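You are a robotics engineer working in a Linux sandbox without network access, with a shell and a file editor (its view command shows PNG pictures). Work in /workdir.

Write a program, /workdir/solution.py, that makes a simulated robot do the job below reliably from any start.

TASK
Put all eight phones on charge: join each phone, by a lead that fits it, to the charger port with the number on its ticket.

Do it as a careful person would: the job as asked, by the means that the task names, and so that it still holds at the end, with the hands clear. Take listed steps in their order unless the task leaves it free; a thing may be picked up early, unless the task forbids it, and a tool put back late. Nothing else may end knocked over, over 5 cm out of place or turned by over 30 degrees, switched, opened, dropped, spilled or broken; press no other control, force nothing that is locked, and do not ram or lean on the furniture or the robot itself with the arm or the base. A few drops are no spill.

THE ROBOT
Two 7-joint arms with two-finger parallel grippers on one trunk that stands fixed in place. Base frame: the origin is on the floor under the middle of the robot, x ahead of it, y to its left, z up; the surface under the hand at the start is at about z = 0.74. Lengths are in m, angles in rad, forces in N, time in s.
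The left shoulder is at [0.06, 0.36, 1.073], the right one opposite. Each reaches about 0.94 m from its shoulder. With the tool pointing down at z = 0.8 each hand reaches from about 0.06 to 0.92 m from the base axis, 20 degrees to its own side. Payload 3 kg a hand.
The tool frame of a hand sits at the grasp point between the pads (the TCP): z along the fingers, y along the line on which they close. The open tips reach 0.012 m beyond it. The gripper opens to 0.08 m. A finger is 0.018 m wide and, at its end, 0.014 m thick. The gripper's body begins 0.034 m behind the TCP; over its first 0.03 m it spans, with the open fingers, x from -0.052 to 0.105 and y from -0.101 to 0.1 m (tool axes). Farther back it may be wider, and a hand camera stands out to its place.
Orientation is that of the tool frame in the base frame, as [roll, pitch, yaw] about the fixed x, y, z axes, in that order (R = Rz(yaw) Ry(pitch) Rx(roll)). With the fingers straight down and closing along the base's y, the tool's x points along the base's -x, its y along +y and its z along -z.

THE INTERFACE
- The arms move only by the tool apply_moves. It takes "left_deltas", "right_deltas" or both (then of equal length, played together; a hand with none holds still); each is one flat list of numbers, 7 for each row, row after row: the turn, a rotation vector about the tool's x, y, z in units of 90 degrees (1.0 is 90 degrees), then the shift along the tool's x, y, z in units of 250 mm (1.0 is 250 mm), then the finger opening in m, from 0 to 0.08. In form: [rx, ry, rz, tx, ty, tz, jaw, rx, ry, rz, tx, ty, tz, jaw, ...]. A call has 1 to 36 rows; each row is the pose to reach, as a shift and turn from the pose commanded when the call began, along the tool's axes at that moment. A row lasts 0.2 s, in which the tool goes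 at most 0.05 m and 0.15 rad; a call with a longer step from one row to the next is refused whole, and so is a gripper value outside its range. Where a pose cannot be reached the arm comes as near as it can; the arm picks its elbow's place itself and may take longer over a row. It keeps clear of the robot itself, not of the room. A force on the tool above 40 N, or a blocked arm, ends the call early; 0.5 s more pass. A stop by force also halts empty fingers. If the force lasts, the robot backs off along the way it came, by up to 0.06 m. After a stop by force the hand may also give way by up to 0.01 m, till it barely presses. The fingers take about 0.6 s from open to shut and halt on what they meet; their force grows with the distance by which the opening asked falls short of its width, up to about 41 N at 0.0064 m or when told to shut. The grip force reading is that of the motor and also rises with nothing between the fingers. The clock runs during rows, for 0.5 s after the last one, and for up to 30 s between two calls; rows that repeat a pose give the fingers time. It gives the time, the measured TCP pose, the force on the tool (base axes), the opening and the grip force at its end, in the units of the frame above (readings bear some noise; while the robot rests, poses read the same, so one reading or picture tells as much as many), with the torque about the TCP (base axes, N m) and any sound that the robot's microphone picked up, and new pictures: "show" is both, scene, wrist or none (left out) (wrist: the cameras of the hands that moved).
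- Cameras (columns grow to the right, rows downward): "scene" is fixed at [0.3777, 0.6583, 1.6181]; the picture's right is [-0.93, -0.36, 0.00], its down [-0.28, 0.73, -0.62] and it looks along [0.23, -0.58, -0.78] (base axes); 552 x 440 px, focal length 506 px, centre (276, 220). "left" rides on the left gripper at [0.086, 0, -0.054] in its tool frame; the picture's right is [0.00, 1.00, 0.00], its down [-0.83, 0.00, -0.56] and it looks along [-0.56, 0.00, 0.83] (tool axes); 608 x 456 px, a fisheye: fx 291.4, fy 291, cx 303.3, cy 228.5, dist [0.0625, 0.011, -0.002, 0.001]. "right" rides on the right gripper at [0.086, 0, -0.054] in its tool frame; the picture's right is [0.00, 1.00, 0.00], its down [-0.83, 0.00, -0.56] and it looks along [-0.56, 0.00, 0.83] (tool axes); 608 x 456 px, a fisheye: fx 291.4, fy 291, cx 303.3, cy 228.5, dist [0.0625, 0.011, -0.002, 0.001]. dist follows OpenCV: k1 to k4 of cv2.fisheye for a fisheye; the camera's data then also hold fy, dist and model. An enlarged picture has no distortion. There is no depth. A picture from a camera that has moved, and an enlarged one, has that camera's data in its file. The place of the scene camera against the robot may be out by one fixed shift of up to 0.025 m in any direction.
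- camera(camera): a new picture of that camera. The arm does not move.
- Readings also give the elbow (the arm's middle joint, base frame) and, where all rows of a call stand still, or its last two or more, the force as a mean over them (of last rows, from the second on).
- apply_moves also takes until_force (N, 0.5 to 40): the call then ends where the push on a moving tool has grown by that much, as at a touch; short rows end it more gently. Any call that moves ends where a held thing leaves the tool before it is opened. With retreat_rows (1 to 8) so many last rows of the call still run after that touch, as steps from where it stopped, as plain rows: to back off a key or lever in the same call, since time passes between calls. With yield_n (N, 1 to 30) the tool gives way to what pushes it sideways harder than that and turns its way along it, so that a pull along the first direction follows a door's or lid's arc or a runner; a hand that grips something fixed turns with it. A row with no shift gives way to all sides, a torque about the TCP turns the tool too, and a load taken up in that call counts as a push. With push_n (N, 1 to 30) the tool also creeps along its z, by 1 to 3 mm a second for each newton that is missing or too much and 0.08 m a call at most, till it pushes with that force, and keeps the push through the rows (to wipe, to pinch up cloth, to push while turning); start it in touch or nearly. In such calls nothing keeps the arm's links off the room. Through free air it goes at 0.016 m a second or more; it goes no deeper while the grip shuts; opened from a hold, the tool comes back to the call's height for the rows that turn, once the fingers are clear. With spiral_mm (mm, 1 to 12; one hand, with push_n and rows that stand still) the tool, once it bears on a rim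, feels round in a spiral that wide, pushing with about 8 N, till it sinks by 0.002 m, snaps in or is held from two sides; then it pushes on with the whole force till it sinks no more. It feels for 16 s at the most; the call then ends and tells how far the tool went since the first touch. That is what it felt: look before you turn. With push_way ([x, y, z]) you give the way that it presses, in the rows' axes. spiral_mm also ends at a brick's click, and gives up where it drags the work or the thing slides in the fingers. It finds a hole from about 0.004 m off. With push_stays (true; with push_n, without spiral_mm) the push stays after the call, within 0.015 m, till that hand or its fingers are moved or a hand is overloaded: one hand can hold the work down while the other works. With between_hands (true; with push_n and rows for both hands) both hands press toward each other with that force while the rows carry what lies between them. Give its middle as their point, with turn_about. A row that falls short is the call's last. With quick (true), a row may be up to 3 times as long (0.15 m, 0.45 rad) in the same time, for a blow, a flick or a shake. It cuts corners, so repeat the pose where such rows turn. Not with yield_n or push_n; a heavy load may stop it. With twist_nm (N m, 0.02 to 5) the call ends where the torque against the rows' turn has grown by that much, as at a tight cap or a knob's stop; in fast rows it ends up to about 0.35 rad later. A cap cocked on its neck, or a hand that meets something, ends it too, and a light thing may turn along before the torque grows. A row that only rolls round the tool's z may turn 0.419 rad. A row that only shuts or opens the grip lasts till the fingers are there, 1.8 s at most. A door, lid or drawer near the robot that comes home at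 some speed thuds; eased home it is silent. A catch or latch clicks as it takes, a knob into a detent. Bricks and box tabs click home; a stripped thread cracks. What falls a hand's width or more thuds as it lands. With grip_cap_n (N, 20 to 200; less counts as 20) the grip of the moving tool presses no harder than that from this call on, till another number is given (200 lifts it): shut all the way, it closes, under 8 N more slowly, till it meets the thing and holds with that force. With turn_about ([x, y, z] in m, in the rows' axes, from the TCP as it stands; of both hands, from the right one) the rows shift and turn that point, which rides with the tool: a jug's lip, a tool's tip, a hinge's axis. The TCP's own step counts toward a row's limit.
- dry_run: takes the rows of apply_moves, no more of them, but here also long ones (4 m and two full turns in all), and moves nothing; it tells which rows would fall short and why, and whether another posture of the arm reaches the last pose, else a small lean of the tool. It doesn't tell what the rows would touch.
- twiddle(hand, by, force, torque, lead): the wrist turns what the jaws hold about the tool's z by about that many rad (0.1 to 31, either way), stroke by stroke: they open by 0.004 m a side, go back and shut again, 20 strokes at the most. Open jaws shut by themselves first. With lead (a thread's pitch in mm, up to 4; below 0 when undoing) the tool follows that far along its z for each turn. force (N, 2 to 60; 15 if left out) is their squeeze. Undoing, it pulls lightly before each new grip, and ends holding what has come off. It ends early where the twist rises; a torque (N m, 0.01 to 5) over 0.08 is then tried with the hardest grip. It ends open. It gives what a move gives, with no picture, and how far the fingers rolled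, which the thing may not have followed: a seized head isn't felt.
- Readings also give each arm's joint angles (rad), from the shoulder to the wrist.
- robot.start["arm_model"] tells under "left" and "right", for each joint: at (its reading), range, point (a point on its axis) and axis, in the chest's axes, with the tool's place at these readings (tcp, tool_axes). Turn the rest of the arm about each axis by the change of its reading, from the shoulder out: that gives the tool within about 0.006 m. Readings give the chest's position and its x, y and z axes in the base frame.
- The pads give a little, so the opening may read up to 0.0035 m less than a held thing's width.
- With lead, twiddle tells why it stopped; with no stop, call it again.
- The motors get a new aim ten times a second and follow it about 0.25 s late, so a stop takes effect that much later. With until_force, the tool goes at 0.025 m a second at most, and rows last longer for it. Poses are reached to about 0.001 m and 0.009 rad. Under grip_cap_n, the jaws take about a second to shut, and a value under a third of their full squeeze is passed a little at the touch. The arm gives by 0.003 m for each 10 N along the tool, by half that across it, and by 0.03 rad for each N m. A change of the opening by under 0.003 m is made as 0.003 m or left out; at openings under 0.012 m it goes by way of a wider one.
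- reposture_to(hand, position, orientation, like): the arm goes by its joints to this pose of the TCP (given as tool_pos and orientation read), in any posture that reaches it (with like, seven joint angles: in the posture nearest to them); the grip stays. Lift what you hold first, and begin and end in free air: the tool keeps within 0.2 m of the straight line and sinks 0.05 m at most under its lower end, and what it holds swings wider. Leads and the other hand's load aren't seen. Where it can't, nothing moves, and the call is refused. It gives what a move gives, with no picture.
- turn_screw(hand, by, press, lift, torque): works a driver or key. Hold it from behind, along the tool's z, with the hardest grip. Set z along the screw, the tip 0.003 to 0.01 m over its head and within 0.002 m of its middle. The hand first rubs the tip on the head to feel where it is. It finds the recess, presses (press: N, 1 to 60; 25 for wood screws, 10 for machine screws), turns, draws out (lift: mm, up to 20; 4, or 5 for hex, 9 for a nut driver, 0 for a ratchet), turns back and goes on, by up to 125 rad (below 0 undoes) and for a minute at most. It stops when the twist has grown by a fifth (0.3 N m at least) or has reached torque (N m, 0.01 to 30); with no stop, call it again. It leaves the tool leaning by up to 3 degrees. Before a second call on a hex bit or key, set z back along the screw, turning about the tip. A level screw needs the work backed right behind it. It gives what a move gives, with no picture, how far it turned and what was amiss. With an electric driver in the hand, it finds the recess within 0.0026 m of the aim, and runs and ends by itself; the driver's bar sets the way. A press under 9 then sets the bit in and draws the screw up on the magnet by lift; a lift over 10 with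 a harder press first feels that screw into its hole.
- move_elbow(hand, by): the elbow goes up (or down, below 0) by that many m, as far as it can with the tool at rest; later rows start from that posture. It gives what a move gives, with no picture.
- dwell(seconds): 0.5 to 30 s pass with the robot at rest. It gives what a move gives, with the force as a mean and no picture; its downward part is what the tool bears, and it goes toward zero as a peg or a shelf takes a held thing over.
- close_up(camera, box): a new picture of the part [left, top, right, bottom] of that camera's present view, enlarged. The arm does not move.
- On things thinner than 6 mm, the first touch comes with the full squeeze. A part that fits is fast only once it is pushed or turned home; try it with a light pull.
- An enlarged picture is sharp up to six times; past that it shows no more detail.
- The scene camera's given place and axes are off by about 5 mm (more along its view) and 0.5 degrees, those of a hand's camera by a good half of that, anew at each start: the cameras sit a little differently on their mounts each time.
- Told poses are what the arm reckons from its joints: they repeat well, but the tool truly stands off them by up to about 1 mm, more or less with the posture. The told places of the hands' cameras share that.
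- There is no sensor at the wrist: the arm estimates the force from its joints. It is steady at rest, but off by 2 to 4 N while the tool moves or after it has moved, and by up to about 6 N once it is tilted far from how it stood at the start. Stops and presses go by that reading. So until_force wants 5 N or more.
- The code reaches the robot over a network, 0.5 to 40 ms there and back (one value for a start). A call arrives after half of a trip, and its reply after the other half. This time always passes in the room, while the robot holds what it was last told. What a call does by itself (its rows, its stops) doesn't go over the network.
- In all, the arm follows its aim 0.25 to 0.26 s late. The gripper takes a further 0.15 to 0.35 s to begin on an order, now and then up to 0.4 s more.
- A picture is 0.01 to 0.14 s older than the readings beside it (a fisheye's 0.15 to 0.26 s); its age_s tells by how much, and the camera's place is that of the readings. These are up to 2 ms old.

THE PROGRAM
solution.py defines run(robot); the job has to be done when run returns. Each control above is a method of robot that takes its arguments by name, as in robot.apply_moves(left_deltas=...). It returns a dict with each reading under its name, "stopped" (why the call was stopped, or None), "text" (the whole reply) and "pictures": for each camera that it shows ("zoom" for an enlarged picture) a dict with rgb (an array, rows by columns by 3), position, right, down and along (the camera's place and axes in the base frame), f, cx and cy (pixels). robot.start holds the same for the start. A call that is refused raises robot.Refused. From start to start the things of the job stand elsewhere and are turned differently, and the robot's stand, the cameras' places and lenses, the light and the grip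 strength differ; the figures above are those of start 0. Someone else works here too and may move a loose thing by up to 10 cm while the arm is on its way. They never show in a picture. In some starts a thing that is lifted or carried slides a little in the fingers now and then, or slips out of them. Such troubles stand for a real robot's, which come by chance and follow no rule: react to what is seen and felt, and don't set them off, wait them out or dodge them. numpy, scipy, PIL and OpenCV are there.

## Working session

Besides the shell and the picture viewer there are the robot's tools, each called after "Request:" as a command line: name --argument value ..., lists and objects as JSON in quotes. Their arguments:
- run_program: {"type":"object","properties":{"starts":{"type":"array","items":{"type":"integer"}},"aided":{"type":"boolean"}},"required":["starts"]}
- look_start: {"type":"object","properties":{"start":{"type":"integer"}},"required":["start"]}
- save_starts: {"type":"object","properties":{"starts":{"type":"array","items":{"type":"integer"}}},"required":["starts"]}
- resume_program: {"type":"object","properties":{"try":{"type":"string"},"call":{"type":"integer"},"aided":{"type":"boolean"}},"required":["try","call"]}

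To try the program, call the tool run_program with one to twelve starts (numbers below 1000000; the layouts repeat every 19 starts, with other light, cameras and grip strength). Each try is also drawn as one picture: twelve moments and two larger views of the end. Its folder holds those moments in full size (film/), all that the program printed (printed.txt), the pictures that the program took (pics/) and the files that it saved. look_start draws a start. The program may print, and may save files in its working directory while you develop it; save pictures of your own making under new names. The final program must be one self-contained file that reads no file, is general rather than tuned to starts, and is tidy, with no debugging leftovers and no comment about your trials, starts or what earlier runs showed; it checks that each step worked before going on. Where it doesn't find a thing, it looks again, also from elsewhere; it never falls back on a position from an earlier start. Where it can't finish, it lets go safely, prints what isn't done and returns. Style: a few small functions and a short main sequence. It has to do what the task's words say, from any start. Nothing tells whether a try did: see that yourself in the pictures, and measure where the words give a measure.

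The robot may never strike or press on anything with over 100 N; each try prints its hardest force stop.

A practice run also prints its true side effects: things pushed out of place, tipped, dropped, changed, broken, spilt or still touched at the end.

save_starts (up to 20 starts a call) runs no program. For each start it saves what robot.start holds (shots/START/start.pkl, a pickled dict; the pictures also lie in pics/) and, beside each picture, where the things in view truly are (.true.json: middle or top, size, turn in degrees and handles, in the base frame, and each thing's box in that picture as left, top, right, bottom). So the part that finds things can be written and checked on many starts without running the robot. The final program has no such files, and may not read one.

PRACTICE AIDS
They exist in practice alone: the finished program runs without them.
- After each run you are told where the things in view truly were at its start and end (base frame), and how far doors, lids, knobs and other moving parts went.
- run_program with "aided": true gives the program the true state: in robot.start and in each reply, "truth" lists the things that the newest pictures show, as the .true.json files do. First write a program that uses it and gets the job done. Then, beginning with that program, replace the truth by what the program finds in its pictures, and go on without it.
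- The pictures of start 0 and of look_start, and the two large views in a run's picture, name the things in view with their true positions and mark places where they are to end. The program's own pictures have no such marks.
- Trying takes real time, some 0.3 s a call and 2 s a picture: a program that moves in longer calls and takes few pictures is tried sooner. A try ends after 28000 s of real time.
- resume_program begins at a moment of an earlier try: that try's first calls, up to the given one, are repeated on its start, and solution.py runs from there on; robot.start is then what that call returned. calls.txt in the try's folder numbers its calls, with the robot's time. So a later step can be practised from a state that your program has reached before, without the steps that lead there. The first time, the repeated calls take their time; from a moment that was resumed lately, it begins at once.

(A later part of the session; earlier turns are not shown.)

```bash
cd /workdir && cat src/e_plan.py src/f_hands.py
```

```text
# ---------------------------------------------------------------- where the hand can grip

WALL = 0.325
GRIP_AT = -0.002        # where the fingers take a plug, from the middle of its body
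OUTLINE = np.array([a + 1j * b for a in (-0.026, 0.026) for b in span(0.102, 0.006)]
                   + [a + 1j * b for a in np.arange(-0.105, 0.053, 0.0062) for b in (-0.017, 0.017)])
FINGERS = np.array([a + 1j * b for a in (-0.009, 0.009) for b in (-0.028, 0.028)])
CHANCE = np.random.default_rng(0)


def flat(points):
    """Places on the table as complex numbers."""
    return np.asarray(points)[..., :2] @ [1, 1j]


def spot(place, z=0.0):
    return np.stack([place.real, place.imag, z + 0 * place.real], axis=-1)


def hand_fits(places, yaws, margin=0.005):
    """Whether the upright hand can reach the table there: clear of the wall, of the rack and of plugs in it."""
    places, turns = np.asarray(places)[..., None], np.exp(1j * np.asarray(yaws))[..., None]
    body, fingers = places + turns * OUTLINE, places + turns * FINGERS
    x, y = body.real + margin, abs(body.imag) - margin
    hits = (x > WALL) | ((x > 0.097) & (y < 0.186)) | ((x > 0.06) & (y < 0.14))
    x, y = fingers.real + margin, abs(fingers.imag) - margin
    low_hits = ((x > -0.003) & (y < 0.186)) | ((x > -0.04) & (y < 0.14))
    return ~hits.any(-1) & ~low_hits.any(-1) & (wrap(yaws) > -1.7) & (wrap(yaws) < 2.6)


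class Table:
    """What lies on one side of the rack. Anchors are the plugged-in ends of leads whose other end is still loose."""

    def __init__(self, scene, side, anchors, former):
        sights = scene.sights()
        self.scene, self.side, self.plugs = scene, side, [sight[0] for sight in sights]
        self.leads = find_leads(scene, sights + [[anchor] for anchor in anchors], former)

    def cables_round(self, plug):
        """Points of the cables, but for the plug's own start, along and across the plug."""
        points = [flat(spine(lead, 0.001)) for lead in self.leads]
        points = [p[70:] if lead.plugs[0] is plug else p[:-70] if lead.plugs[1] is plug else p for p, lead in zip(points, self.leads)]
        return (np.concatenate([[9], *points]) - flat(plug.pos)) * np.exp(-1j * plug.heading)

    def can_grip(self, plug):
        """Whether the plug lies flat and free, with room for the fingers and the hand."""
        cables, half = self.cables_round(plug), plug.kind.width / 2
        reach = np.where(cables.real < -BODY - 0.002, 0.003, half)
        crossed = (cables.real > -BODY - RELIEF - 0.004) & (cables.real < BODY + 0.003) & (abs(cables.imag) < reach)
        others = np.array([flat(p.pos) + np.exp(1j * p.heading) * (a + 0.5j * b * p.kind.width) for p in self.plugs
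                           for a in span(0.018, 0.006) for b in (-1, 1) if np.linalg.norm(p.pos - plug.pos) > 0.007] + [9])
        others = (others - flat(plug.pos)) * np.exp(-1j * plug.heading)
        crowded = (abs(others.real - GRIP_AT) < 0.011) & (abs(others.imag) < half + 0.018)
        return (not (plug.on_edge or crossed.any() or crowded.any()) and on_table(plug.pos, 0.008)
                and hand_fits(flat(plug.pos), plug.heading))

    def finger_gaps(self, plug):
        """The gaps to leave on the plug's right and left: narrow where a cable could get between finger and plug."""
        cables = self.cables_round(plug)
        beside = cables.imag[abs(cables.real - GRIP_AT) < 0.011]
        return [0.0012 if np.any(abs(side * beside - plug.kind.width / 2 - 0.003) < 0.004) else 0.003 for side in (-1, 1)]

    def clutter(self, path, plugs):
        """A map of what lies on the table, apart from this stretch of cable and these plugs."""
        own = np.zeros(self.scene.light.shape, np.uint8)
        bodies = [(plug.pos + np.outer([-0.012, 0.014], plug.axes[:, 0]), 0.024) for plug in plugs if plug]
        for points, width in [(spot(path), 0.008)] + bodies:
            cv2.polylines(own, [np.int32((points[:, :2] - self.scene.low)[:, ::-1] / self.scene.step)], False, 1, round(width / self.scene.step))
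        return np.float32(np.where(on_table(self.scene.grid), self.scene.covered * (1 - own), 0))

    def crowding(self, clutter):
        """A map of how bad each place is to leave a plug at."""
        near = cv2.GaussianBlur(cv2.resize(clutter, None, fx=0.25, fy=0.25, interpolation=cv2.INTER_AREA), (0, 0), 0.004 / self.scene.step)
        return (25 * cv2.resize(near, clutter.shape[::-1]) + 10 * ~on_table(self.scene.grid, 0.012)
                + 2 * ~on_table(self.scene.grid, 0.035) + 0.5 * ~on_table(self.scene.grid, 0.06))

    def cable_grips(self, path, lead):
        """Where the fingers can take a cable that runs along path: (cost, length up to there, place, yaw)."""
        clutter, grips = self.clutter(path, lead.plugs), []
        pads = np.add.outer(span(0.011, 0.001), 1j * span(0.022, 0.001))
        for i in range(11, min(len(path) - 3, 60), 2):
            place, yaw = path[i], wrap(2 * np.angle(path[i + 2] - path[i - 2])) / 2
            if hand_fits(place, yaw) and on_table(spot(place), 0.01):
                own = (np.r_[path[:i - 6], path[i + 7:]] - place) * np.exp(-1j * yaw)
                cost = min(0.3 * self.scene.at(clutter, spot(place + pads * np.exp(1j * yaw))).sum(), 20)
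                cost += 10 * np.any((abs(own.real) < 0.011) & (abs(own.imag) < 0.023)) + 6 * i * STRIDE + 0.6 * CHANCE.random()
                grips.append((cost, i * STRIDE - 0.009, place, yaw))
        return grips

    def plan_drag(self, lead, end):
        """How to pull a lead by its cable so that the plug at this end comes to lie free: (length, place, yaw, goal, its yaw)."""
        plug, other = lead.plugs[end], lead.plugs[1 - end]
        path = flat(spine(lead, STRIDE))[::1 - 2 * end]
        goals = flat(plane([0, 0], [1, 0], [0, self.side], np.arange(-0.15, 0.26, 0.02), np.arange(0.2, 0.5, 0.02))).ravel()
        crowdings = [self.crowding(self.clutter(path[:30], [plug])), self.crowding(self.clutter(path, lead.plugs))]
        plans = []
        for cost, length, place, yaw in self.cable_grips(path, lead):
            twist = wrap(np.angle((flat(plug.pos) - goals) / (flat(plug.pos) - place)))
            yaws, crowding = yaw + np.clip(twist, -0.9, 0.9), crowdings[length > 0.13]
            cost += 4 * abs(goals - place) + 20 * (abs(flat(plug.pos) - goals) < length + 0.03) + 4 * (length < 0.08) * (abs(twist) > 0.9)
            cost += 20 * plug.on_edge * length + self.faults(plug, length, goals, crowding)
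            for share in (0.33, 0.67, 1):
                cost += 99 * ~hand_fits(place + share * (goals - place), yaw + share * (yaws - yaw))
            rest = LEAD_LENGTH + 2 * (BODY + RELIEF) - length
            if other.phone:
                cost += 99 * (np.linalg.norm(spot(goals) - other.port, axis=1) > rest - 0.09)
            else:
                cost += 0.5 * self.faults(other, rest, goals, crowdings[1])
            plans.append((cost.min(), length, place, yaw, goals[cost.argmin()], yaws[cost.argmin()]))
        cost, *plan = min(plans, key=lambda plan: plan[0], default=[99])
        if cost > 90:
            raise Failed('a cable offers no place to grip and pull it')
        print('drag plan', round(cost, 1), np.round(plan, 3))  # dev
        return plan

    def faults(self, plug, length, goals, crowding):
        """How badly a plug will lie once its cable, held at this length from it, is pulled to each of the goals."""
        away = flat(plug.pos) - goals
        places = np.where(abs(away) > length, goals + away * length / abs(away), flat(plug.pos))
        headings = plug.heading + wrap(np.angle(away) - plug.heading) * ramp(abs(away) - length, 0, 0.04)
        return self.scene.at(crowding, spot(places)) + 6 * ~hand_fits(places, headings) + 2 * ~hand_fits(places, headings, 0.025)

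    def free_place(self, lead, end):
        """A free place to put this end of a lead down, pointing ahead, within its cable's reach."""
        plug, other = lead.plugs[end], lead.plugs[1 - end]
        places = flat(self.scene.grid[::20, ::20]).ravel()
        path = flat(spine(lead, STRIDE))[::1 - 2 * end]
        cost = self.scene.at(self.crowding(self.clutter(path[:30], [plug])), spot(places)) + 99 * ~hand_fits(places, 0 * places.real, 0.015)
        if other:
            apart = np.linalg.norm(spot(places) - (other.port if other.phone else other.pos), axis=1)
            cost += 3 * abs(apart - 0.25) + 20 * (apart > 0.33)
        return places[np.argmin(cost + 5 * abs(places - 0.08 - 0.35j * self.side) + 0.3 * CHANCE.random(len(places)))]

# ---------------------------------------------------------------- handling

FAR = 0.79              # farther from the shoulder than this, the hand has to lean forward


class Fumbled(Failed):
    """A plug could not be gripped the way it lies."""


def rise(arm, height):
    if arm.pos[2] < height - 0.005:
        arm.shift((height - arm.pos[2]) * UP)


def look_down(arm):
    """A map of this arm's side of the table."""
    arm.jaw = 0.03
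    rise(arm, 0.18)
    arm.move(np.array([0.11, arm.side * 0.335, 0.39]), tool_axes(0, -0.35), rest=2)
    xs, ys = (-0.21, 0.045, 0.3), np.sort(arm.side * np.array([-0.03, 0.27, 0.57]))
    views = [arm.look(plane([0, 0, 0], [1, 0, 0], [0, 1, 0], xs[i:i + 2], ys[j:j + 2]), 0.004) for i in (0, 1) for j in (0, 1)]
    arm.views = views  # dev
    return Map(views, [xs[0], ys[0]], [xs[2], ys[2]], 0.0005)


def hover(arm, place, axes):
    """Bring the hand over a place on the table."""
    arm.go(spot(place, 0.16), axes)
    arm.go(spot(place, 0.06), axes, rest=2)


def touch_down(arm, place, axes, height):
    """Lower the hand to the table, slowly and by feel at the end."""
    arm.go(spot(place, height + 0.016), axes, step=0.02)
    arm.move(spot(place, height), axes, until_force=7, rest=1)


def let_go(arm):
    """Open the fingers a little and draw the hand straight up."""
    arm.grip(min(arm.width + 0.005, 0.08))
    arm.shift(0.045 * UP, step=0.02)


def take_plug(arm, table, plug, lean):
    """Grip a plug and raise it; gives its tip's place in the tool frame."""
    gaps = table.finger_gaps(plug)
    arm.jaw = plug.kind.width + sum(gaps)
    hover(arm, flat(plug.pos), tool_axes(plug.heading))
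    view = arm.look(plug.pos, 0.04)
    guesses = Map([view], plug.pos[:2] - 0.045, plug.pos[:2] + 0.045, 0.00025).guesses(plug.kind.shade, *plug.pos[:2], plug.heading)
    seen = max(guesses, key=lambda guess: guess.score + 0.5 * (guess.kind == plug.kind))
    note('close', view, seen); print('close', seen.kind.name, seen.on_edge, seen.pos - plug.pos, round(seen.heading - plug.heading, 3), round(seen.score, 1), round(plug.score, 1), gaps)  # dev
    if seen.score < 0.55 * plug.score or np.linalg.norm(seen.pos - plug.pos) > 0.008:
        raise Failed('the plug is no longer where it was seen')
    if seen.kind != plug.kind or abs(wrap(seen.heading - plug.heading)) > 0.5:
        plug.on_edge = True
        raise Fumbled('the plug does not lie flat')
    place = flat(seen.pos + seen.axes @ [GRIP_AT, (gaps[1] - gaps[0]) / 2, 0])
    height = FINGER_TIP + 0.0006 + 0.009 * np.sin(lean)
    touch_down(arm, place, tool_axes(seen.heading, lean), height)
    print('down', arm.pos - spot(place, height), arm.force, arm.reply['stopped'] is not None)  # dev
    if arm.pos[2] > height + 0.0042:
        raise Fumbled('a finger came down on something')
    arm.grip(0)
    print('width', arm.width)  # dev
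    if abs(arm.width - plug.kind.width + 0.0012) > 0.0011:
        raise Fumbled('the fingers did not close on the plug alone')
    tip = (seen.pos + (BODY + plug.kind.tip) * seen.axes[:, 0] - arm.pos) @ arm.axes * [1, 0, 1]
    arm.go(arm.pos + [-0.003, 0, 0.02], step=0.01)
    return tip


def take_cable(arm, place, yaw):
    """Pinch a cable that lies on the table."""
    arm.jaw = 0.013
    hover(arm, place, tool_axes(yaw))
    touch_down(arm, place, tool_axes(yaw), FINGER_TIP + 0.0002)
    arm.grip(0)
    print('cable', round(arm.pos[2], 4), arm.width)  # dev
    if not 0.0006 < arm.width < 0.0035:
        raise Failed('the fingers did not close on the cable alone')


def drag(arm, table, lead, end):
    """Pull a lead by its cable till the plug at this end lies free; twist it over if it stands on edge."""
    length, place, yaw, goal, goal_yaw = table.plan_drag(lead, end)
    note('drag', place, yaw, goal, goal_yaw)  # dev
    take_cable(arm, place, yaw)
    height = 0.055 if length < 0.08 else 0.033
    arm.go(spot(place, height), step=0.012)
    arm.go(spot(goal, height), tool_axes(goal_yaw), step=0.02)
    if lead.plugs[end].on_edge:
        outward = np.sign((1j * np.exp(1j * goal_yaw) / (-1 + 1j * arm.side)).real)
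        arm.go(spot(goal, 0.05), tool_axes(goal_yaw, 0, -0.65 * outward), rest=2)
    else:
        touch_down(arm, goal, tool_axes(goal_yaw), 0.018)
    let_go(arm)


def put_down(arm, place, lean=0.0):
    """Lay what the hand holds on the table, pointing ahead."""
    axes = tool_axes(0, lean)
    arm.go([min(arm.pos[0], 0.17), arm.pos[1], max(arm.pos[2], 0.12)], step=0.03)
    arm.go(spot(place + 0.02, 0.12), axes, step=0.03)
    arm.go(spot(place + 0.01, 0.06), axes, step=0.02)
    touch_down(arm, place, axes, 0.019)
    arm.move(spot(place, 0.013), axes, until_force=5, rest=1)
    let_go(arm)


def lean_for(arm, port):
    base = arm.origin + arm.frame @ port
    return 0.14 * (np.hypot(base[0] - 0.06, base[1] - arm.side * 0.36) > FAR)


def come_before(arm, goal, axes):
    """Bring the hand over the rack and down to a place before a port; gives whether the way was clear."""
    arm.go([goal[0] - 0.012, goal[1], max(goal[2] + 0.025, 0.12)], axes, step=0.03)
    arm.go(goal + [-0.004, 0, 0.02], axes, step=0.03)
    arm.move(goal, axes, until_force=10, rest=2)
    return np.linalg.norm(arm.pos - goal) < 0.003


def insert(arm, kind, tip, port, axes):
    """Carry the held plug to a port and push it home; gives whether it snapped in."""
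    at_face, y = port - axes @ tip, abs(arm.pos[1])
    arm.go(arm.pos + [-0.012, -arm.side * 0.005, 0.035], step=0.02, rest=1)
    note('hand', arm.look(arm.pos + arm.axes @ [-0.002, 0, 0.008], 0.022), kind, arm.pos, arm.axes, tip)  # dev
    arm.go([min(arm.pos[0], 0.12), arm.side * min(y, max(y - 0.05, 0.32)), 0.14], step=0.03)
    clear = come_before(arm, at_face - [0.009, 0, 0], axes)
    view = arm.look(arm.pos + arm.axes @ [-0.006, 0, 0.008], 0.026)
    seen, score = find_port(view, port, kind.name)
    note('port', view, kind, arm.pos, arm.axes, tip, port); print('port', seen - port, round(score, 2), arm.pos - at_face, arm.force, arm.width)  # dev
    if not clear:
        return False
    if kind.name != 'A' and score > 0.15 and np.linalg.norm(seen - port) < 0.0025:
        at_face += seen - port
    arm.go(at_face - [0.003, 0, 0], axes, step=0.003)
    arm.heard('snap')
    for force in (22, 12):
        arm.move(at_face + [kind.tip + 0.012, 0, 0], axes, until_force=force, step=0.001)
        print('push', arm.reply['stopped'] is not None, arm.pos - at_face, arm.force, arm.sounds)  # dev
        if arm.heard('snap'):
            return True
    note('stuck', arm.look(arm.pos + arm.axes @ [-0.006, 0, 0.008], 0.026))  # dev
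    arm.move(at_face - [0.012, 0, 0], axes, step=0.003)
    return False


def plug_in(arm, table, lead, end, port):
    """Take the plug at this end of a lead from the table and push it into port."""
    plug, lean = lead.plugs[end], lean_for(arm, port)
    tip = take_plug(arm, table, plug, lean)
    try:
        if not insert(arm, plug.kind, tip, port, tool_axes(0, lean)):
            raise Failed(f'the {plug.kind.name} plug did not snap in')
    except Failed:
        if arm.width > 0.003:
            put_down(arm, table.free_place(lead, end), lean)
        raise
    let_go(arm)
    note('done', arm.look(port - [0.02, 0, 0], 0.04))  # dev


def unplug(arm, plug):
    """Grip a plug that sits in its port and draw it out."""
    axes, middle = tool_axes(0, lean_for(arm, plug.port)), plug.port + [GRIP_AT - BODY - 0.001, 0, 0.008]
    arm.jaw = plug.kind.width + 0.005
    arm.go([middle[0] - 0.012, middle[1], 0.2], axes)
    arm.go(middle + 0.02 * UP, axes, step=0.03)
    arm.move(middle, axes, until_force=8, rest=1)
    arm.grip(0)
    if abs(arm.width - plug.kind.width + 0.0012) > 0.0015:
        raise Failed('the fingers did not close on the plug in its port')
    arm.shift([-0.02, 0, 0], step=0.002, rest=1)
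    if not arm.heard('pop'):
        raise Failed('the plug did not come out')


def fetch_back(arm, table, lead, end):
    """Draw a lead out by the end in sight, so that its other end comes back on to the table."""
    plug = lead.plugs[end]
    if plug.phone:
        unplug(arm, plug)
        plug.phone.plugs[end] = None
    else:
        grips = table.cable_grips(flat(spine(lead, STRIDE))[::1 - 2 * end], lead)
        if not grips:
            raise Failed('a cable offers no place to grip it')
        take_cable(arm, *min(grips, key=lambda grip: grip[0])[2:])
    arm.go([min(arm.pos[0], 0.15), arm.pos[1], max(arm.pos[2], 0.15)], step=0.02)
    arm.go([0.08, arm.side * 0.62, 0.33], tool_axes(), step=0.025)
    put_down(arm, table.free_place(lead, end))
```

```bash
cd /workdir && cat src/g_job.py src/dev_log.py src/dev_main.py
```

```text
# ---------------------------------------------------------------- the job

STEPS = 24      # the most looks and moves spent on one side


class Phone:
    """A phone, the ports for the two ends of its lead, and the plugs that sit in them."""

    def __init__(self, number, kind, port):
        self.number, self.kinds = int(number), ('A', kind)
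        self.ports, self.plugs = (CHARGER_PORTS[number - 1], port), [None, None]


def find_phones(arm, numbers):
    """The phones on this arm's side, in the order that keeps finished leads away from open ports."""
    phones = []
    slots = [4, 0, 1, 5] if arm.side > 0 else [7, 3, 2, 6]
    arm.go(SLOTS[slots[0]] + [-0.05, 0, 0.15], tool_axes())
    for slot in slots:
        arm.go(SLOTS[slot] + [-0.05, 0, 0.06], tool_axes(), rest=2)
        view = arm.look(SLOTS[slot] + 0.006 * UP, 0.03)
        finds = {name: find_port(view, SLOTS[slot] + height * UP, name) for name, height in PORT_HEIGHTS.items()}
        name = max(finds, key=lambda name: finds[name][1])
        note('phone', view, slot); print('phone', numbers[slot], name, finds[name][0], [round(float(f[1]), 2) for f in finds.values()])  # dev
        phones.append(Phone(numbers[slot], name, finds[name][0]))
    return phones


def check_ports(arm, phones):
    """Look at the ports that ought to hold a plug, and strike off the plugs of those that stand empty."""
    arm.jaw = 0.08
    rise(arm, 0.18)
    arm.move(np.array([-0.02, arm.side * 0.08, 0.2]), tool_axes(0, 0.2), rest=2)
    for phone, end in product(phones, (0, 1)):
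        view = arm.look(phone.ports[end], 0.025)
        seen, score = find_port(view, phone.ports[end], phone.kinds[end])
        note('check', view, phone.ports[end], phone.kinds[end], bool(phone.plugs[end])); print('check', phone.number, end, bool(phone.plugs[end]), round(score, 2), seen - phone.ports[end])  # dev


def survey(arm, phones, former):
    """Look at the table and make out the leads on it."""
    scene, anchors = look_down(arm), []
    for phone in phones:
        for plug in filter(None, [] if all(phone.plugs) else phone.plugs):
            anchors.append(Plug(plug.kind, *scene.low + scene.cells(plug.port - [BODY, 0, 0]) * scene.step, 0))
            anchors[-1].phone, anchors[-1].port, anchors[-1].score = phone, plug.port, 20
    table = Table(scene, arm.side, anchors, former)
    note('over', arm.side, arm.views, table.plugs, table.leads, anchors, former)  # dev
    print('leads', [(''.join('-' if not p else p.kind.name[0] + '!' * p.on_edge + '*' * bool(p.phone) for p in l.plugs), round(next(c for o in scene.offers for c, _, m in o if m is l) + 8 * sum(p.score for p in l.plugs if p))) for l in table.leads], len(table.plugs))  # dev
    return table


def choose(table, phones):
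    """The lead to work on, its end to plug in next, and the phone it is for: begun leads first, then those on top."""
    waiting, choices = [phone for phone in phones if not any(phone.plugs)], []
    for lead, burden in zip(table.leads, burdens(table.scene, table.leads)):
        anchor = next((plug for plug in lead.plugs if plug and plug.phone), None)
        fitting = [phone for phone in waiting if phone.kinds[1] == ('C', 'round')[lead.shade]]
        if anchor:
            choices.append((-9, lead, 1 - anchor.end, anchor.phone))
        elif fitting and all(lead.plugs):
            choices.append((3 * burden + (not table.can_grip(lead.plugs[0])) + 0.7 * waiting.index(fitting[0]), lead, 0, fitting[0]))
        elif fitting:
            choices.append((3 * burden + 0.5, lead, lead.plugs.index(None), fitting[0]))
    print('choices', [round(float(c[0]), 1) for c in choices])  # dev
    if not choices:
        raise Failed('no lead for the remaining phones is in sight')
    return min(choices, key=lambda choice: choice[0])[1:]


def advance(arm, table, lead, end, phone):
    """Plug in this end of a lead, or else lay it out so that this can be done."""
    plug = lead.plugs[end]
    if plug is None:
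        return fetch_back(arm, table, lead, 1 - end)
    if table.can_grip(plug):
        try:
            plug_in(arm, table, lead, end, phone.ports[end])
            plug.phone, plug.port, phone.plugs[end] = phone, phone.ports[end], plug
            print('== in', phone.number, end, round(arm.reply['time']))  # dev
            return
        except Fumbled as failure:
            print('  ??', failure)  # dev
            let_go(arm)
    drag(arm, table, lead, end)


def charge_side(arm, phones):
    """Connect these phones, looking at the table anew before each step."""
    leads = []
    check_ports(arm, phones)  # dev
    for _ in range(STEPS):
        table = survey(arm, phones, leads)
        leads = table.leads
        try:
            advance(arm, table, *choose(table, phones))
        except Failed as failure:
            print(f'{failure}; looking again')
            let_go(arm)
        if arm.heard('pop') or all(all(phone.plugs) for phone in phones):
            check_ports(arm, phones)
        if all(all(phone.plugs) for phone in phones):
            break
    rackview(arm)  # dev


def run(robot):
    arms = [Arm(robot, 'left'), Arm(robot, 'right')]
    locate_rack(arms)
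    numbers = calibrate(arms)
    save_state(arms)  # dev
    for arm in arms:
        phones = find_phones(arm, numbers)
        charge_side(arm, phones)
        park(arm)
        undone = [phone.number for phone in phones if not all(phone.plugs)]
        if undone:
            print(f'Not on charge: tickets {undone}')

# ================= development only
import pickle, json, time, copy
np.set_printoptions(precision=4, suppress=True, linewidth=170)
LOG = []
_zooms = [0]
_vinit = View.__init__
def _vi(self, picture, arm):
    _vinit(self, picture, arm); self.index = _zooms[0]; _zooms[0] += 1
View.__init__ = _vi
View.__getstate__ = lambda self: {k: v for k, v in self.__dict__.items() if k != 'rgb'}
def note(tag, *data):
    LOG.append((tag,) + tuple(copy.deepcopy(d) if isinstance(d, (list, Plug)) and not (isinstance(d, list) and d and isinstance(d[0], View)) else d for d in data))
    with open('out.txt', 'a') as f: f.write('#%d ' % (len(LOG) - 1) if tag in ('over', 'port') else '')
def dump():
    class P(pickle.Pickler):
        def persistent_id(self, o):
            if isinstance(o, View): return ('view', {k: v for k, v in o.__dict__.items() if k != 'rgb'})
            if isinstance(o, Kind): return ('kind', KINDS.index(o))
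            if isinstance(o, Lead): return ('lead', tuple(o))
            if isinstance(o, Phone): return ('phone', o.number)
            if type(o).__module__ == View.__module__ and hasattr(o, '__dict__') and not isinstance(o, type):
                return ('obj', type(o).__name__, {k: v for k, v in o.__dict__.items() if k not in ('robot', 'lens', 'reply')})
    with open('log.pkl', 'wb') as f: P(f).dump(LOG)
Kind.__deepcopy__ = lambda self, memo: self
_out = []
def print(*a):
    _out.append(' '.join(str(x) for x in a))
    with open('out.txt', 'a') as f: f.write(_out[-1] + '\n')
def save_state(arms, extra=None):
    pickle.dump(([(a.origin, a.frame, a.mount_error, a.mount_pos, a.mount_axes, {k: v for k, v in a.lens.items()}) for a in arms], extra), open('state.pkl', 'wb'))
def load_state(robot, run):
    st, extra = pickle.load(open('/workdir/runs/%s/state.pkl' % run, 'rb')); arms = []
    for name, (o, f, e, mp, ma, lens) in zip(('left', 'right'), st):
        a = Arm.__new__(Arm); a.robot, a.name, a.side = robot, name, 1 if name == 'left' else -1
        a.reply, a.lens, a.mount_error, a.mount_pos, a.mount_axes = robot.start, lens, e, mp, ma
        a.sounds = []; a.use_frame(o, f); a.jaw = round(a.width, 3); arms.append(a)
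    return arms, extra
def rackview(arm):
    arm.shift([-0.03, 0, max(0.22 - arm.pos[2], 0)])
    arm.move(np.array([0.12, arm.side * 0.1, 0.36]), tool_axes(0, -0.25), rest=2)
    note('rackview', arm.look([[x, arm.side * y, z] for x, z in ((-0.14, 0), (0.23, 0.14)) for y in (-0.06, 0.25)]))
_play = Arm.play
def _p(self, rows, **o):
    r = _play(self, rows, **o); _calls[0] += 1
    hs = [l for l in r['text'].splitlines() if l.startswith('heard') and 'snap' not in l]
    if hs or (r['stopped'] and not o): print('  !!', round(r['time'], 1), self.name, self.pos, r['stopped'], hs)
    return r
_calls = [0]
Arm.play = _p
_run = run
def run(robot):
    try: _run(robot)
    finally: dump()
```

```bash
cd /workdir && cat dedge.py; echo ------; cat src/x_exp7.py; echo -----; cat load.py dv.py show.py dplugs.py tile.py; cat src/x_exp8.py; cat ik.py
```

```text
from dfit import *
from dhand import hands,H
P.update(c=0.0011,L=0.0118,dt=-0.0006,s0=0.0055,s1=0.0044)
def kshape(kind):
    PP=dict(P)
    if kind.name=='round': PP.update(dw=-0.001,dh=-0.001,c=0.0015)
    return shape(kind,PP)
class Edges:
    def __init__(s,view,near,blur):
        s.view=view; s.step=0.00025; s.scale=np.linalg.norm(near-view.pos)/view.f/s.step
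        rgb=cv2.resize(np.float32(view.rgb),None,fx=s.scale,fy=s.scale,interpolation=cv2.INTER_AREA); s.rgb=rgb
        lg=np.log(rgb+8); tint=lg[...,2]-lg[...,0]; li=lg[...,1]; sg=blur/s.step
        s.odds=np.float32([-6*sg**0.7*ndimage.gaussian_laplace(a,sg) for a in (tint+0.7*li,tint-0.7*li,tint)]); s.light=li
    def cells(s,p): return ((s.view.project(p)+0.5)*s.scale-0.5)[...,::-1]
    fit=S.Map.fit
def nm(f,x,size,tol):
    n=len(x); r=minimize(f,x,method='Nelder-Mead',options={'initial_simplex':x+size*(np.vstack([np.zeros(n),np.eye(n)])-1/(n+1)),'xatol':tol,'fatol':9}); return r.fun,r.x
def padded(v):
    v2=copy.copy(v); v2.rgb=cv2.copyMakeBorder(v.rgb,200,200,200,200,cv2.BORDER_REPLICATE); v2.centre=v.centre+200; return v2
import copy
def hjob(a):
    name,(_,v,kind,pos,axes,tip)=a; sh=kshape(kind); base=axes@np.diag([-1,1,-1.]); v=padded(v)
    def plug(x):
        ax=base@S.turn(0,x[2]*0.08); mid=pos+axes@(tip+[BODY+kind.tip,0,0])+base@[x[0]*1e-3,x[3]*3e-4,x[1]*1e-3]
        return H(kind,mid,ax,sh)
    prior=lambda x:0.002*(x[0]**2+x[1]**2+x[2]**2+10*x[3]**2)
    m=Edges(v,pos,0.0006); out=[nm(lambda x:prior(x)-m.fit(plug(x)),np.array([0,z0,p0,0.]),1.5,0.1) for z0,p0 in ((0,0),(4,-3),(0,2))]
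    m=Edges(v,pos,0.00025); f,x=min((nm(lambda x:prior(x)-m.fit(plug(x)),o[1],0.5,0.03) for o in out),key=lambda o:o[0]); q=plug(x)
    t=(q.pos+q.axes[:,0]*(BODY+kind.tip)-pos)@axes-tip
    print(name,kind.name,kind.shade,'tip dx dz',(t[[0,2]]*-1e3).round(1),'pitch',round(np.degrees(x[2]*.08),1),'score',round(-f,1),round(m.fit(plug(np.zeros(4))),1))
    return np.ascontiguousarray(over(m,q,2)[::-1,::-1][60:-60,100:-100])
def pjob(a):
    name,e=a; plug=e[3]; k=next(q for q in S.KINDS if (q.name,q.shade)==(plug.kind.name,plug.kind.shade)); sh=kshape(k); out=[]
    ms=[Edges(v,plug.pos,0.001) for v in e[1:3]]
    for roll in ((0,.8) if k.name=='round' else (0,.8,-.8,1.57)):
        x,s=opt(ms,k,np.array([*plug.pos[:2],k.height/2+0.002,plug.heading,0,roll]),sh,2,0.15); out.append(x)
    ms=[Edges(v,plug.pos,0.0003) for v in e[1:3]]
    out=[opt(ms,k,x,sh,0.7,0.1) for x in out]; x,s=max(out,key=lambda o:o[1]); x,s=opt(ms,k,x,sh,0.4); q=Q(k,x,sh)
    low=min(p[:,2].min() for _,p in q.parts())
    print(name,k.name,'d',((x[:2]-e[3].pos[:2])*1e3).round(1),'z %.1f low %.1f'%(x[2]*1e3,low*1e3),'ang',np.degrees([S.wrap(x[3]-e[3].heading),x[4],x[5]]).round(1),round(s,1),[round(float(o[1]),1) for o in out])
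    return [cv2.resize(over(m,q),None,fx=.6,fy=.6,interpolation=cv2.INTER_AREA) for m in ms]
if __name__=='__main__':
    cv2.setNumThreads(1)
    if sys.argv[1]=='h':
        D=list(hands(sys.argv[2:])); tile([hjob(d) for d in D],10,labels=[n for n,_ in D])
    else:
        D=list(pairs([f'017_start{s}' for s in range(8)])); tile([i for d in D for i in pjob(d)],8,labels=[n for n,_ in D for _ in (0,1)])
------

def stereo(arm, plug, tag='pair'):
    arm.jaw = 0.03
    yaw = float(np.clip(plug.heading, -1.6, 1.6)); axes = tool_axes(yaw); views = []
    place = flat(plug.pos); out = 1j * np.exp(1j * yaw); out *= np.sign((out / (-1 + 1j * arm.side)).real)
    z = 0.06 if hand_fits(place, yaw) else 0.085
    arm.go(spot(place, 0.16), axes)
    for p in (place, place + 0.09 * out):
        arm.go(spot(p, z), axes, rest=2); views.append(arm.look(plug.pos, 0.04))
    note(tag, views[0], views[1], plug)
    rise(arm, 0.16)

def run(robot):
    try:
        arms = [Arm(robot, 'left'), Arm(robot, 'right')]
        locate_rack(arms); numbers = calibrate(arms); save_state(arms, numbers)
        for arm in arms[::-1]:
            phones = find_phones(arm, numbers); leads = []; seen2 = 0
            for _ in range(5):
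                table = survey(arm, phones, leads); leads = table.leads
                try:
                    lead, end, phone = choose(table, phones)
                    if any(phone.plugs):
                        if lead.plugs[end]: stereo(arm, lead.plugs[end]); print('second', lead.plugs[end].kind, lead.plugs[end].pos, lead.plugs[end].heading, table.can_grip(lead.plugs[end]))
                        break
                    advance(arm, table, lead, end, phone)
                except Failed as failure:
                    print(f'{failure}; looking again'); let_go(arm)
            rackview(arm); park(arm)
    finally: dump()
-----
import pickle, glob, cv2, numpy as np, types, os
from tile import tile
np.set_printoptions(precision=4, suppress=True, linewidth=170)
S = types.ModuleType('S')
for f in sorted(glob.glob('/workdir/src/[a-h]_*.py')):
    exec(compile(open(f).read(), f, 'exec'), S.__dict__)
S.note=lambda *a:None
class LazyView(S.View):
    def __init__(self): pass
    def __getattr__(self, k):
        if k == 'rgb':
            self.rgb = np.ascontiguousarray(cv2.imread(self.path)[:, :, ::-1]); return self.rgb
        raise AttributeError(k)
def load(run):
    run = glob.glob(run)[0] if not os.path.isdir(run) else run
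    zs = sorted(glob.glob(run + '/pics/*_zoom.png'), key=lambda f: int(os.path.basename(f).split('_')[0]))
    class U(pickle.Unpickler):
        def persistent_load(self, pid):
            if pid[0] == 'view':
                v = LazyView(); v.__dict__.update(pid[1]); v.path = zs[v.index] if v.index < len(zs) else None; return v
            if pid[0] == 'lead': return S.Lead(*pid[1])
            if pid[0] == 'phone': return pid[1]
            if pid[0] == 'kind': return S.KINDS[pid[1]]
            o = object.__new__(getattr(S, pid[1])); o.__dict__.update(pid[2]); return o
    return U(open(run + '/log.pkl', 'rb')).load()
def bgr(a): return np.ascontiguousarray(np.clip(a, 0, 255).astype(np.uint8)[..., ::-1])
def survey(i): return load(glob.glob(f'/workdir/runs/00[678]_start{i}')[0])
from show import *
# dv.py run:idx,idx ... -> tiles
ims=[];lab=[]
k=float(sys.argv[1]); cols=int(sys.argv[2])
for a in sys.argv[3:]:
    r,ix=a.split(':'); L=load(R(r))
    for n in map(int,ix.split(',')):
        e=L[n]
        if e[0]=='over':
            d=next((x for x in L[n+1:n+3] if x[0] in ('drag','over')),None); d=d if d and d[0]=='drag' else None
            ims.append(draw(omap(e),e[3],[getattr(l,'path',l) for l in e[4]]+([S.spot(np.array([d[1],d[3]]))] if d else []),scale=0.6*k,marks=[S.spot(d[1])] if d else []))
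        else: ims.append(up(e[1],k))
        lab.append(f'{r[-2:]}:{n}')
tile(ims,cols,labels=lab)
from dplugs import *
import sys
S.note=lambda *a:None
def omap(e,step=0.0005):
    ys=np.sort(e[1]*np.array([0.1 if len(e)<7 else -0.03,0.57])); return S.Map(e[2],[-0.21,ys[0]],[0.3,ys[1]],step)
def up(v,k=1.0): return np.ascontiguousarray(cv2.resize(bgr(v.rgb)[::-1,::-1],None,fx=k,fy=k,interpolation=cv2.INTER_AREA))
def R(name): return sorted(glob.glob(f'/workdir/runs/{name}'+('' if 'start' in name else '*')))[0]
if __name__=='__main__':
    L=load(R(sys.argv[1])); tags=sys.argv[2].split(','); ims=[]; lab=[]
    k=float(sys.argv[4]) if len(sys.argv)>4 else 0.7
    lo,hi=(map(int,sys.argv[5].split(':')) if len(sys.argv)>5 else (0,9999))
    for n,e in enumerate(L):
        if e[0] not in tags or not lo<=n<hi: continue
        if e[0]=='over':
            d=next((x for x in L[n+1:n+3] if x[0] in ('drag','over')),None); d=d if d and d[0]=='drag' else None
            ims.append(draw(omap(e),e[3],[getattr(l,'path',l) for l in e[4]]+([S.spot(np.array([d[1],d[3]]))] if d else []),scale=0.6*k,marks=[S.spot(d[1])] if d else []))
        else: ims.append(up(e[1],k))
        lab.append(n)
    tile(ims,int(sys.argv[3]),labels=lab)
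from pano import *
import time
def mask_fingers(m):
    m.odds[:,(m.grid[...,0]>0.19)&(abs(m.grid[...,1])>0.41)]=-0.3
    return m
def old_map(i,k,step=0.0005):
    o,ps=panos(i); s,vs=ps[k]
    for v in vs: v.pos=v.pos-o
    return mask_fingers(S.Map(vs,[-0.2,0.12 if s>0 else -0.54],[0.3,0.54 if s>0 else -0.12],step))
def draw(m,plugs=(),paths=(),scale=0.5,marks=()):
    im=bgr(m.rgb)
    for p in plugs:
        for sh,c in p.parts():
            cv2.polylines(im,[cv2.convexHull(np.int32(m.cells(c)[:,::-1]*16))],True,{'A':(0,0,255),'C':(0,255,0),'round':(255,255,0)}[p.kind.name],max(1,int(0.8/scale)),cv2.LINE_AA,4)
    for k,q in enumerate(paths):
        cv2.polylines(im,[np.int32((q[:,:2]-m.low)[:,::-1]/m.step*16)],False,[(0,0,255),(0,200,0),(255,0,0),(255,0,255),(0,255,255),(255,255,0)][k%6],max(1,int(0.8/scale)),cv2.LINE_AA,4)
    for q in marks: cv2.circle(im,tuple(int(a) for a in (np.array(q[:2])-m.low)[::-1]/m.step),int(4/scale),(0,255,255),max(1,int(1/scale)))
    im=np.ascontiguousarray(cv2.resize(im,None,fx=scale,fy=scale,interpolation=cv2.INTER_AREA)[::-1,::-1])
    for p in plugs:
        r,c=m.cells(p.pos)*scale; cv2.putText(im,'%.1f'%getattr(p,'score',0),(int(im.shape[1]-c+10),int(im.shape[0]-r)),0,0.4,(0,255,255),1)
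    return im
if __name__=='__main__':
    import sys
    ims=[]
    for i in map(int,sys.argv[1:]):
        for k in (0,2):
            t=time.time(); m=old_map(i,k); ps=m.plugs(); print(i,k,len(ps),round(time.time()-t,1),' '.join(p.kind.name[0]+'%.1f'%p.score for p in ps)); ims.append(draw(m,ps))
    tile(ims,4)
import sys, cv2, numpy as np
def tile(ims, cols=3, out='view/t.png', labels=None):
    h=max(i.shape[0] for i in ims); w=max(i.shape[1] for i in ims)
    rows=(len(ims)+cols-1)//cols
    o=np.zeros((rows*h,cols*w,3),np.uint8)
    for k,i in enumerate(ims):
        if i.ndim==2: i=np.dstack([i]*3)
        y,x=k//cols*h,k%cols*w
        o[y:y+i.shape[0],x:x+i.shape[1]]=i
        if labels: cv2.putText(o,str(labels[k]),(x+3,y+14),0,0.5,(0,255,255),1)
    cv2.imwrite(out,o)
if __name__=='__main__':
    cols=int(sys.argv[1]); fs=sys.argv[2:]
    tile([cv2.imread(f) for f in fs],cols,labels=[f.split('/')[-1] for f in fs])

def dry(arm, *poses):
    rows = [[*(arm.axes.T @ Rotation.from_matrix(ax @ arm.axes.T).as_rotvec() / (np.pi / 2)), *(arm.axes.T @ (np.array(p) - arm.pos) / 0.25), 0.03] for p, ax in poses]
    return arm.robot.dry_run(**{arm.name + '_deltas': np.ravel(rows).tolist()})

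def run(robot):
    arms, numbers = load_state(robot, '017_start2'); arm = arms[1]
    print(arm.origin, arm.pos, robot.start['text'])
    r = dry(arm, (arm.pos + [0, 0, 0.1], arm.axes), ([0.11, -0.335, 0.39], tool_axes(0, -0.35))); print(r.keys(), r['text'])
    r = robot.reposture_to(hand='right', position=(arm.origin + [0.11, -0.335, 0.3]).tolist(), orientation=[np.pi, 0, np.pi], like=[0.056, -0.356, -0.014, 2.199, -0.005, 1.299, 0.044]); arm.read(r); print(r['text'])
    for z in (0.013, 0.06, 0.16):
        for yaw in (-1.5, 0, 1.5):
            line = []
            for y in (-0.45, -0.35, -0.25, -0.15, -0.05, 0.05):
                xs = np.arange(0.04, -0.2, -0.02)
                r = dry(arm, ([0.1, y, z], tool_axes(yaw)), *[([x, y, z], tool_axes(yaw)) for x in xs])
                line.append(r['text'][:160].replace('\n', ' '))
            print(z, yaw, *line, sep='\n  ') if 0 else print(z, yaw, '\n  ' + '\n  '.join(line))
from pano import *
from scipy.spatial.transform import Rotation as Ro
def model(i,name):
    st=pickle.load(open(f'/workdir/shots/{i}/start.pkl','rb')); m=dict(st['arm_model'][name]); m['joints']=[{k:m[k][j] for k in('at','range','point','axis')} for j in range(7)]; return st,m
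def fk(st,m,q):
    J=m['joints'] if isinstance(m,dict) and 'joints' in m else m
    R=np.eye(3); p=np.zeros(3)
    for j,a in zip(J,q):
        r=Ro.from_rotvec(np.array(j['axis'])*(a-j['at'])).as_matrix(); pt=np.array(j['point'])
        p=p+R@(pt-r@pt); R=R@r
    C=np.array(st['chest axes']).T
    return np.array(st['chest position'])+C@(p+R@np.array(m['tcp'])), C@R@np.array(m['tool_axes']).T
def ik(st,m,pos,axes,q0=None):
    J=m['joints']; lo,hi=np.array([j['range'] for j in J]).T; q0=np.array([j['at'] for j in J]) if q0 is None else q0
    def f(q):
        p,R=fk(st,m,q); return np.r_[p-pos,0.2*Ro.from_matrix(R@axes.T).as_rotvec(),1e-4*(q-q0)]
    r=S.least_squares(f,q0,bounds=(lo+.03,hi-.03)); return np.linalg.norm(r.fun[:6]),r.x
if __name__=='__main__':
    st,m=model(0,'left'); print(fk(st,m,m['at']),st['left_tool_pos']); print([j['range'] for j in m['joints']])
    for i in range(19):
        o=CAL[i][2]; o=np.array([o[0]-0.0365,o[1],0.74]); out=[]
        for name,s in(('left',1),('right',-1)):
            st,m=model(i,name)
            for P in([0.212,s*0.016,0.144],[0.212,s*0.048,0.144],[0.26,s*0.3,0.0125]):
                for pitch in (0,5,10,15,20,25,30):
                    e,q=ik(st,m,o+P,S.tool_axes(0,np.radians(pitch)))
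                    if e<3e-4 and q[3]>0.55: break
                out.append(f'{pitch:2d}({q[3]:.2f})')
        print(i,o[:2],*out)
```

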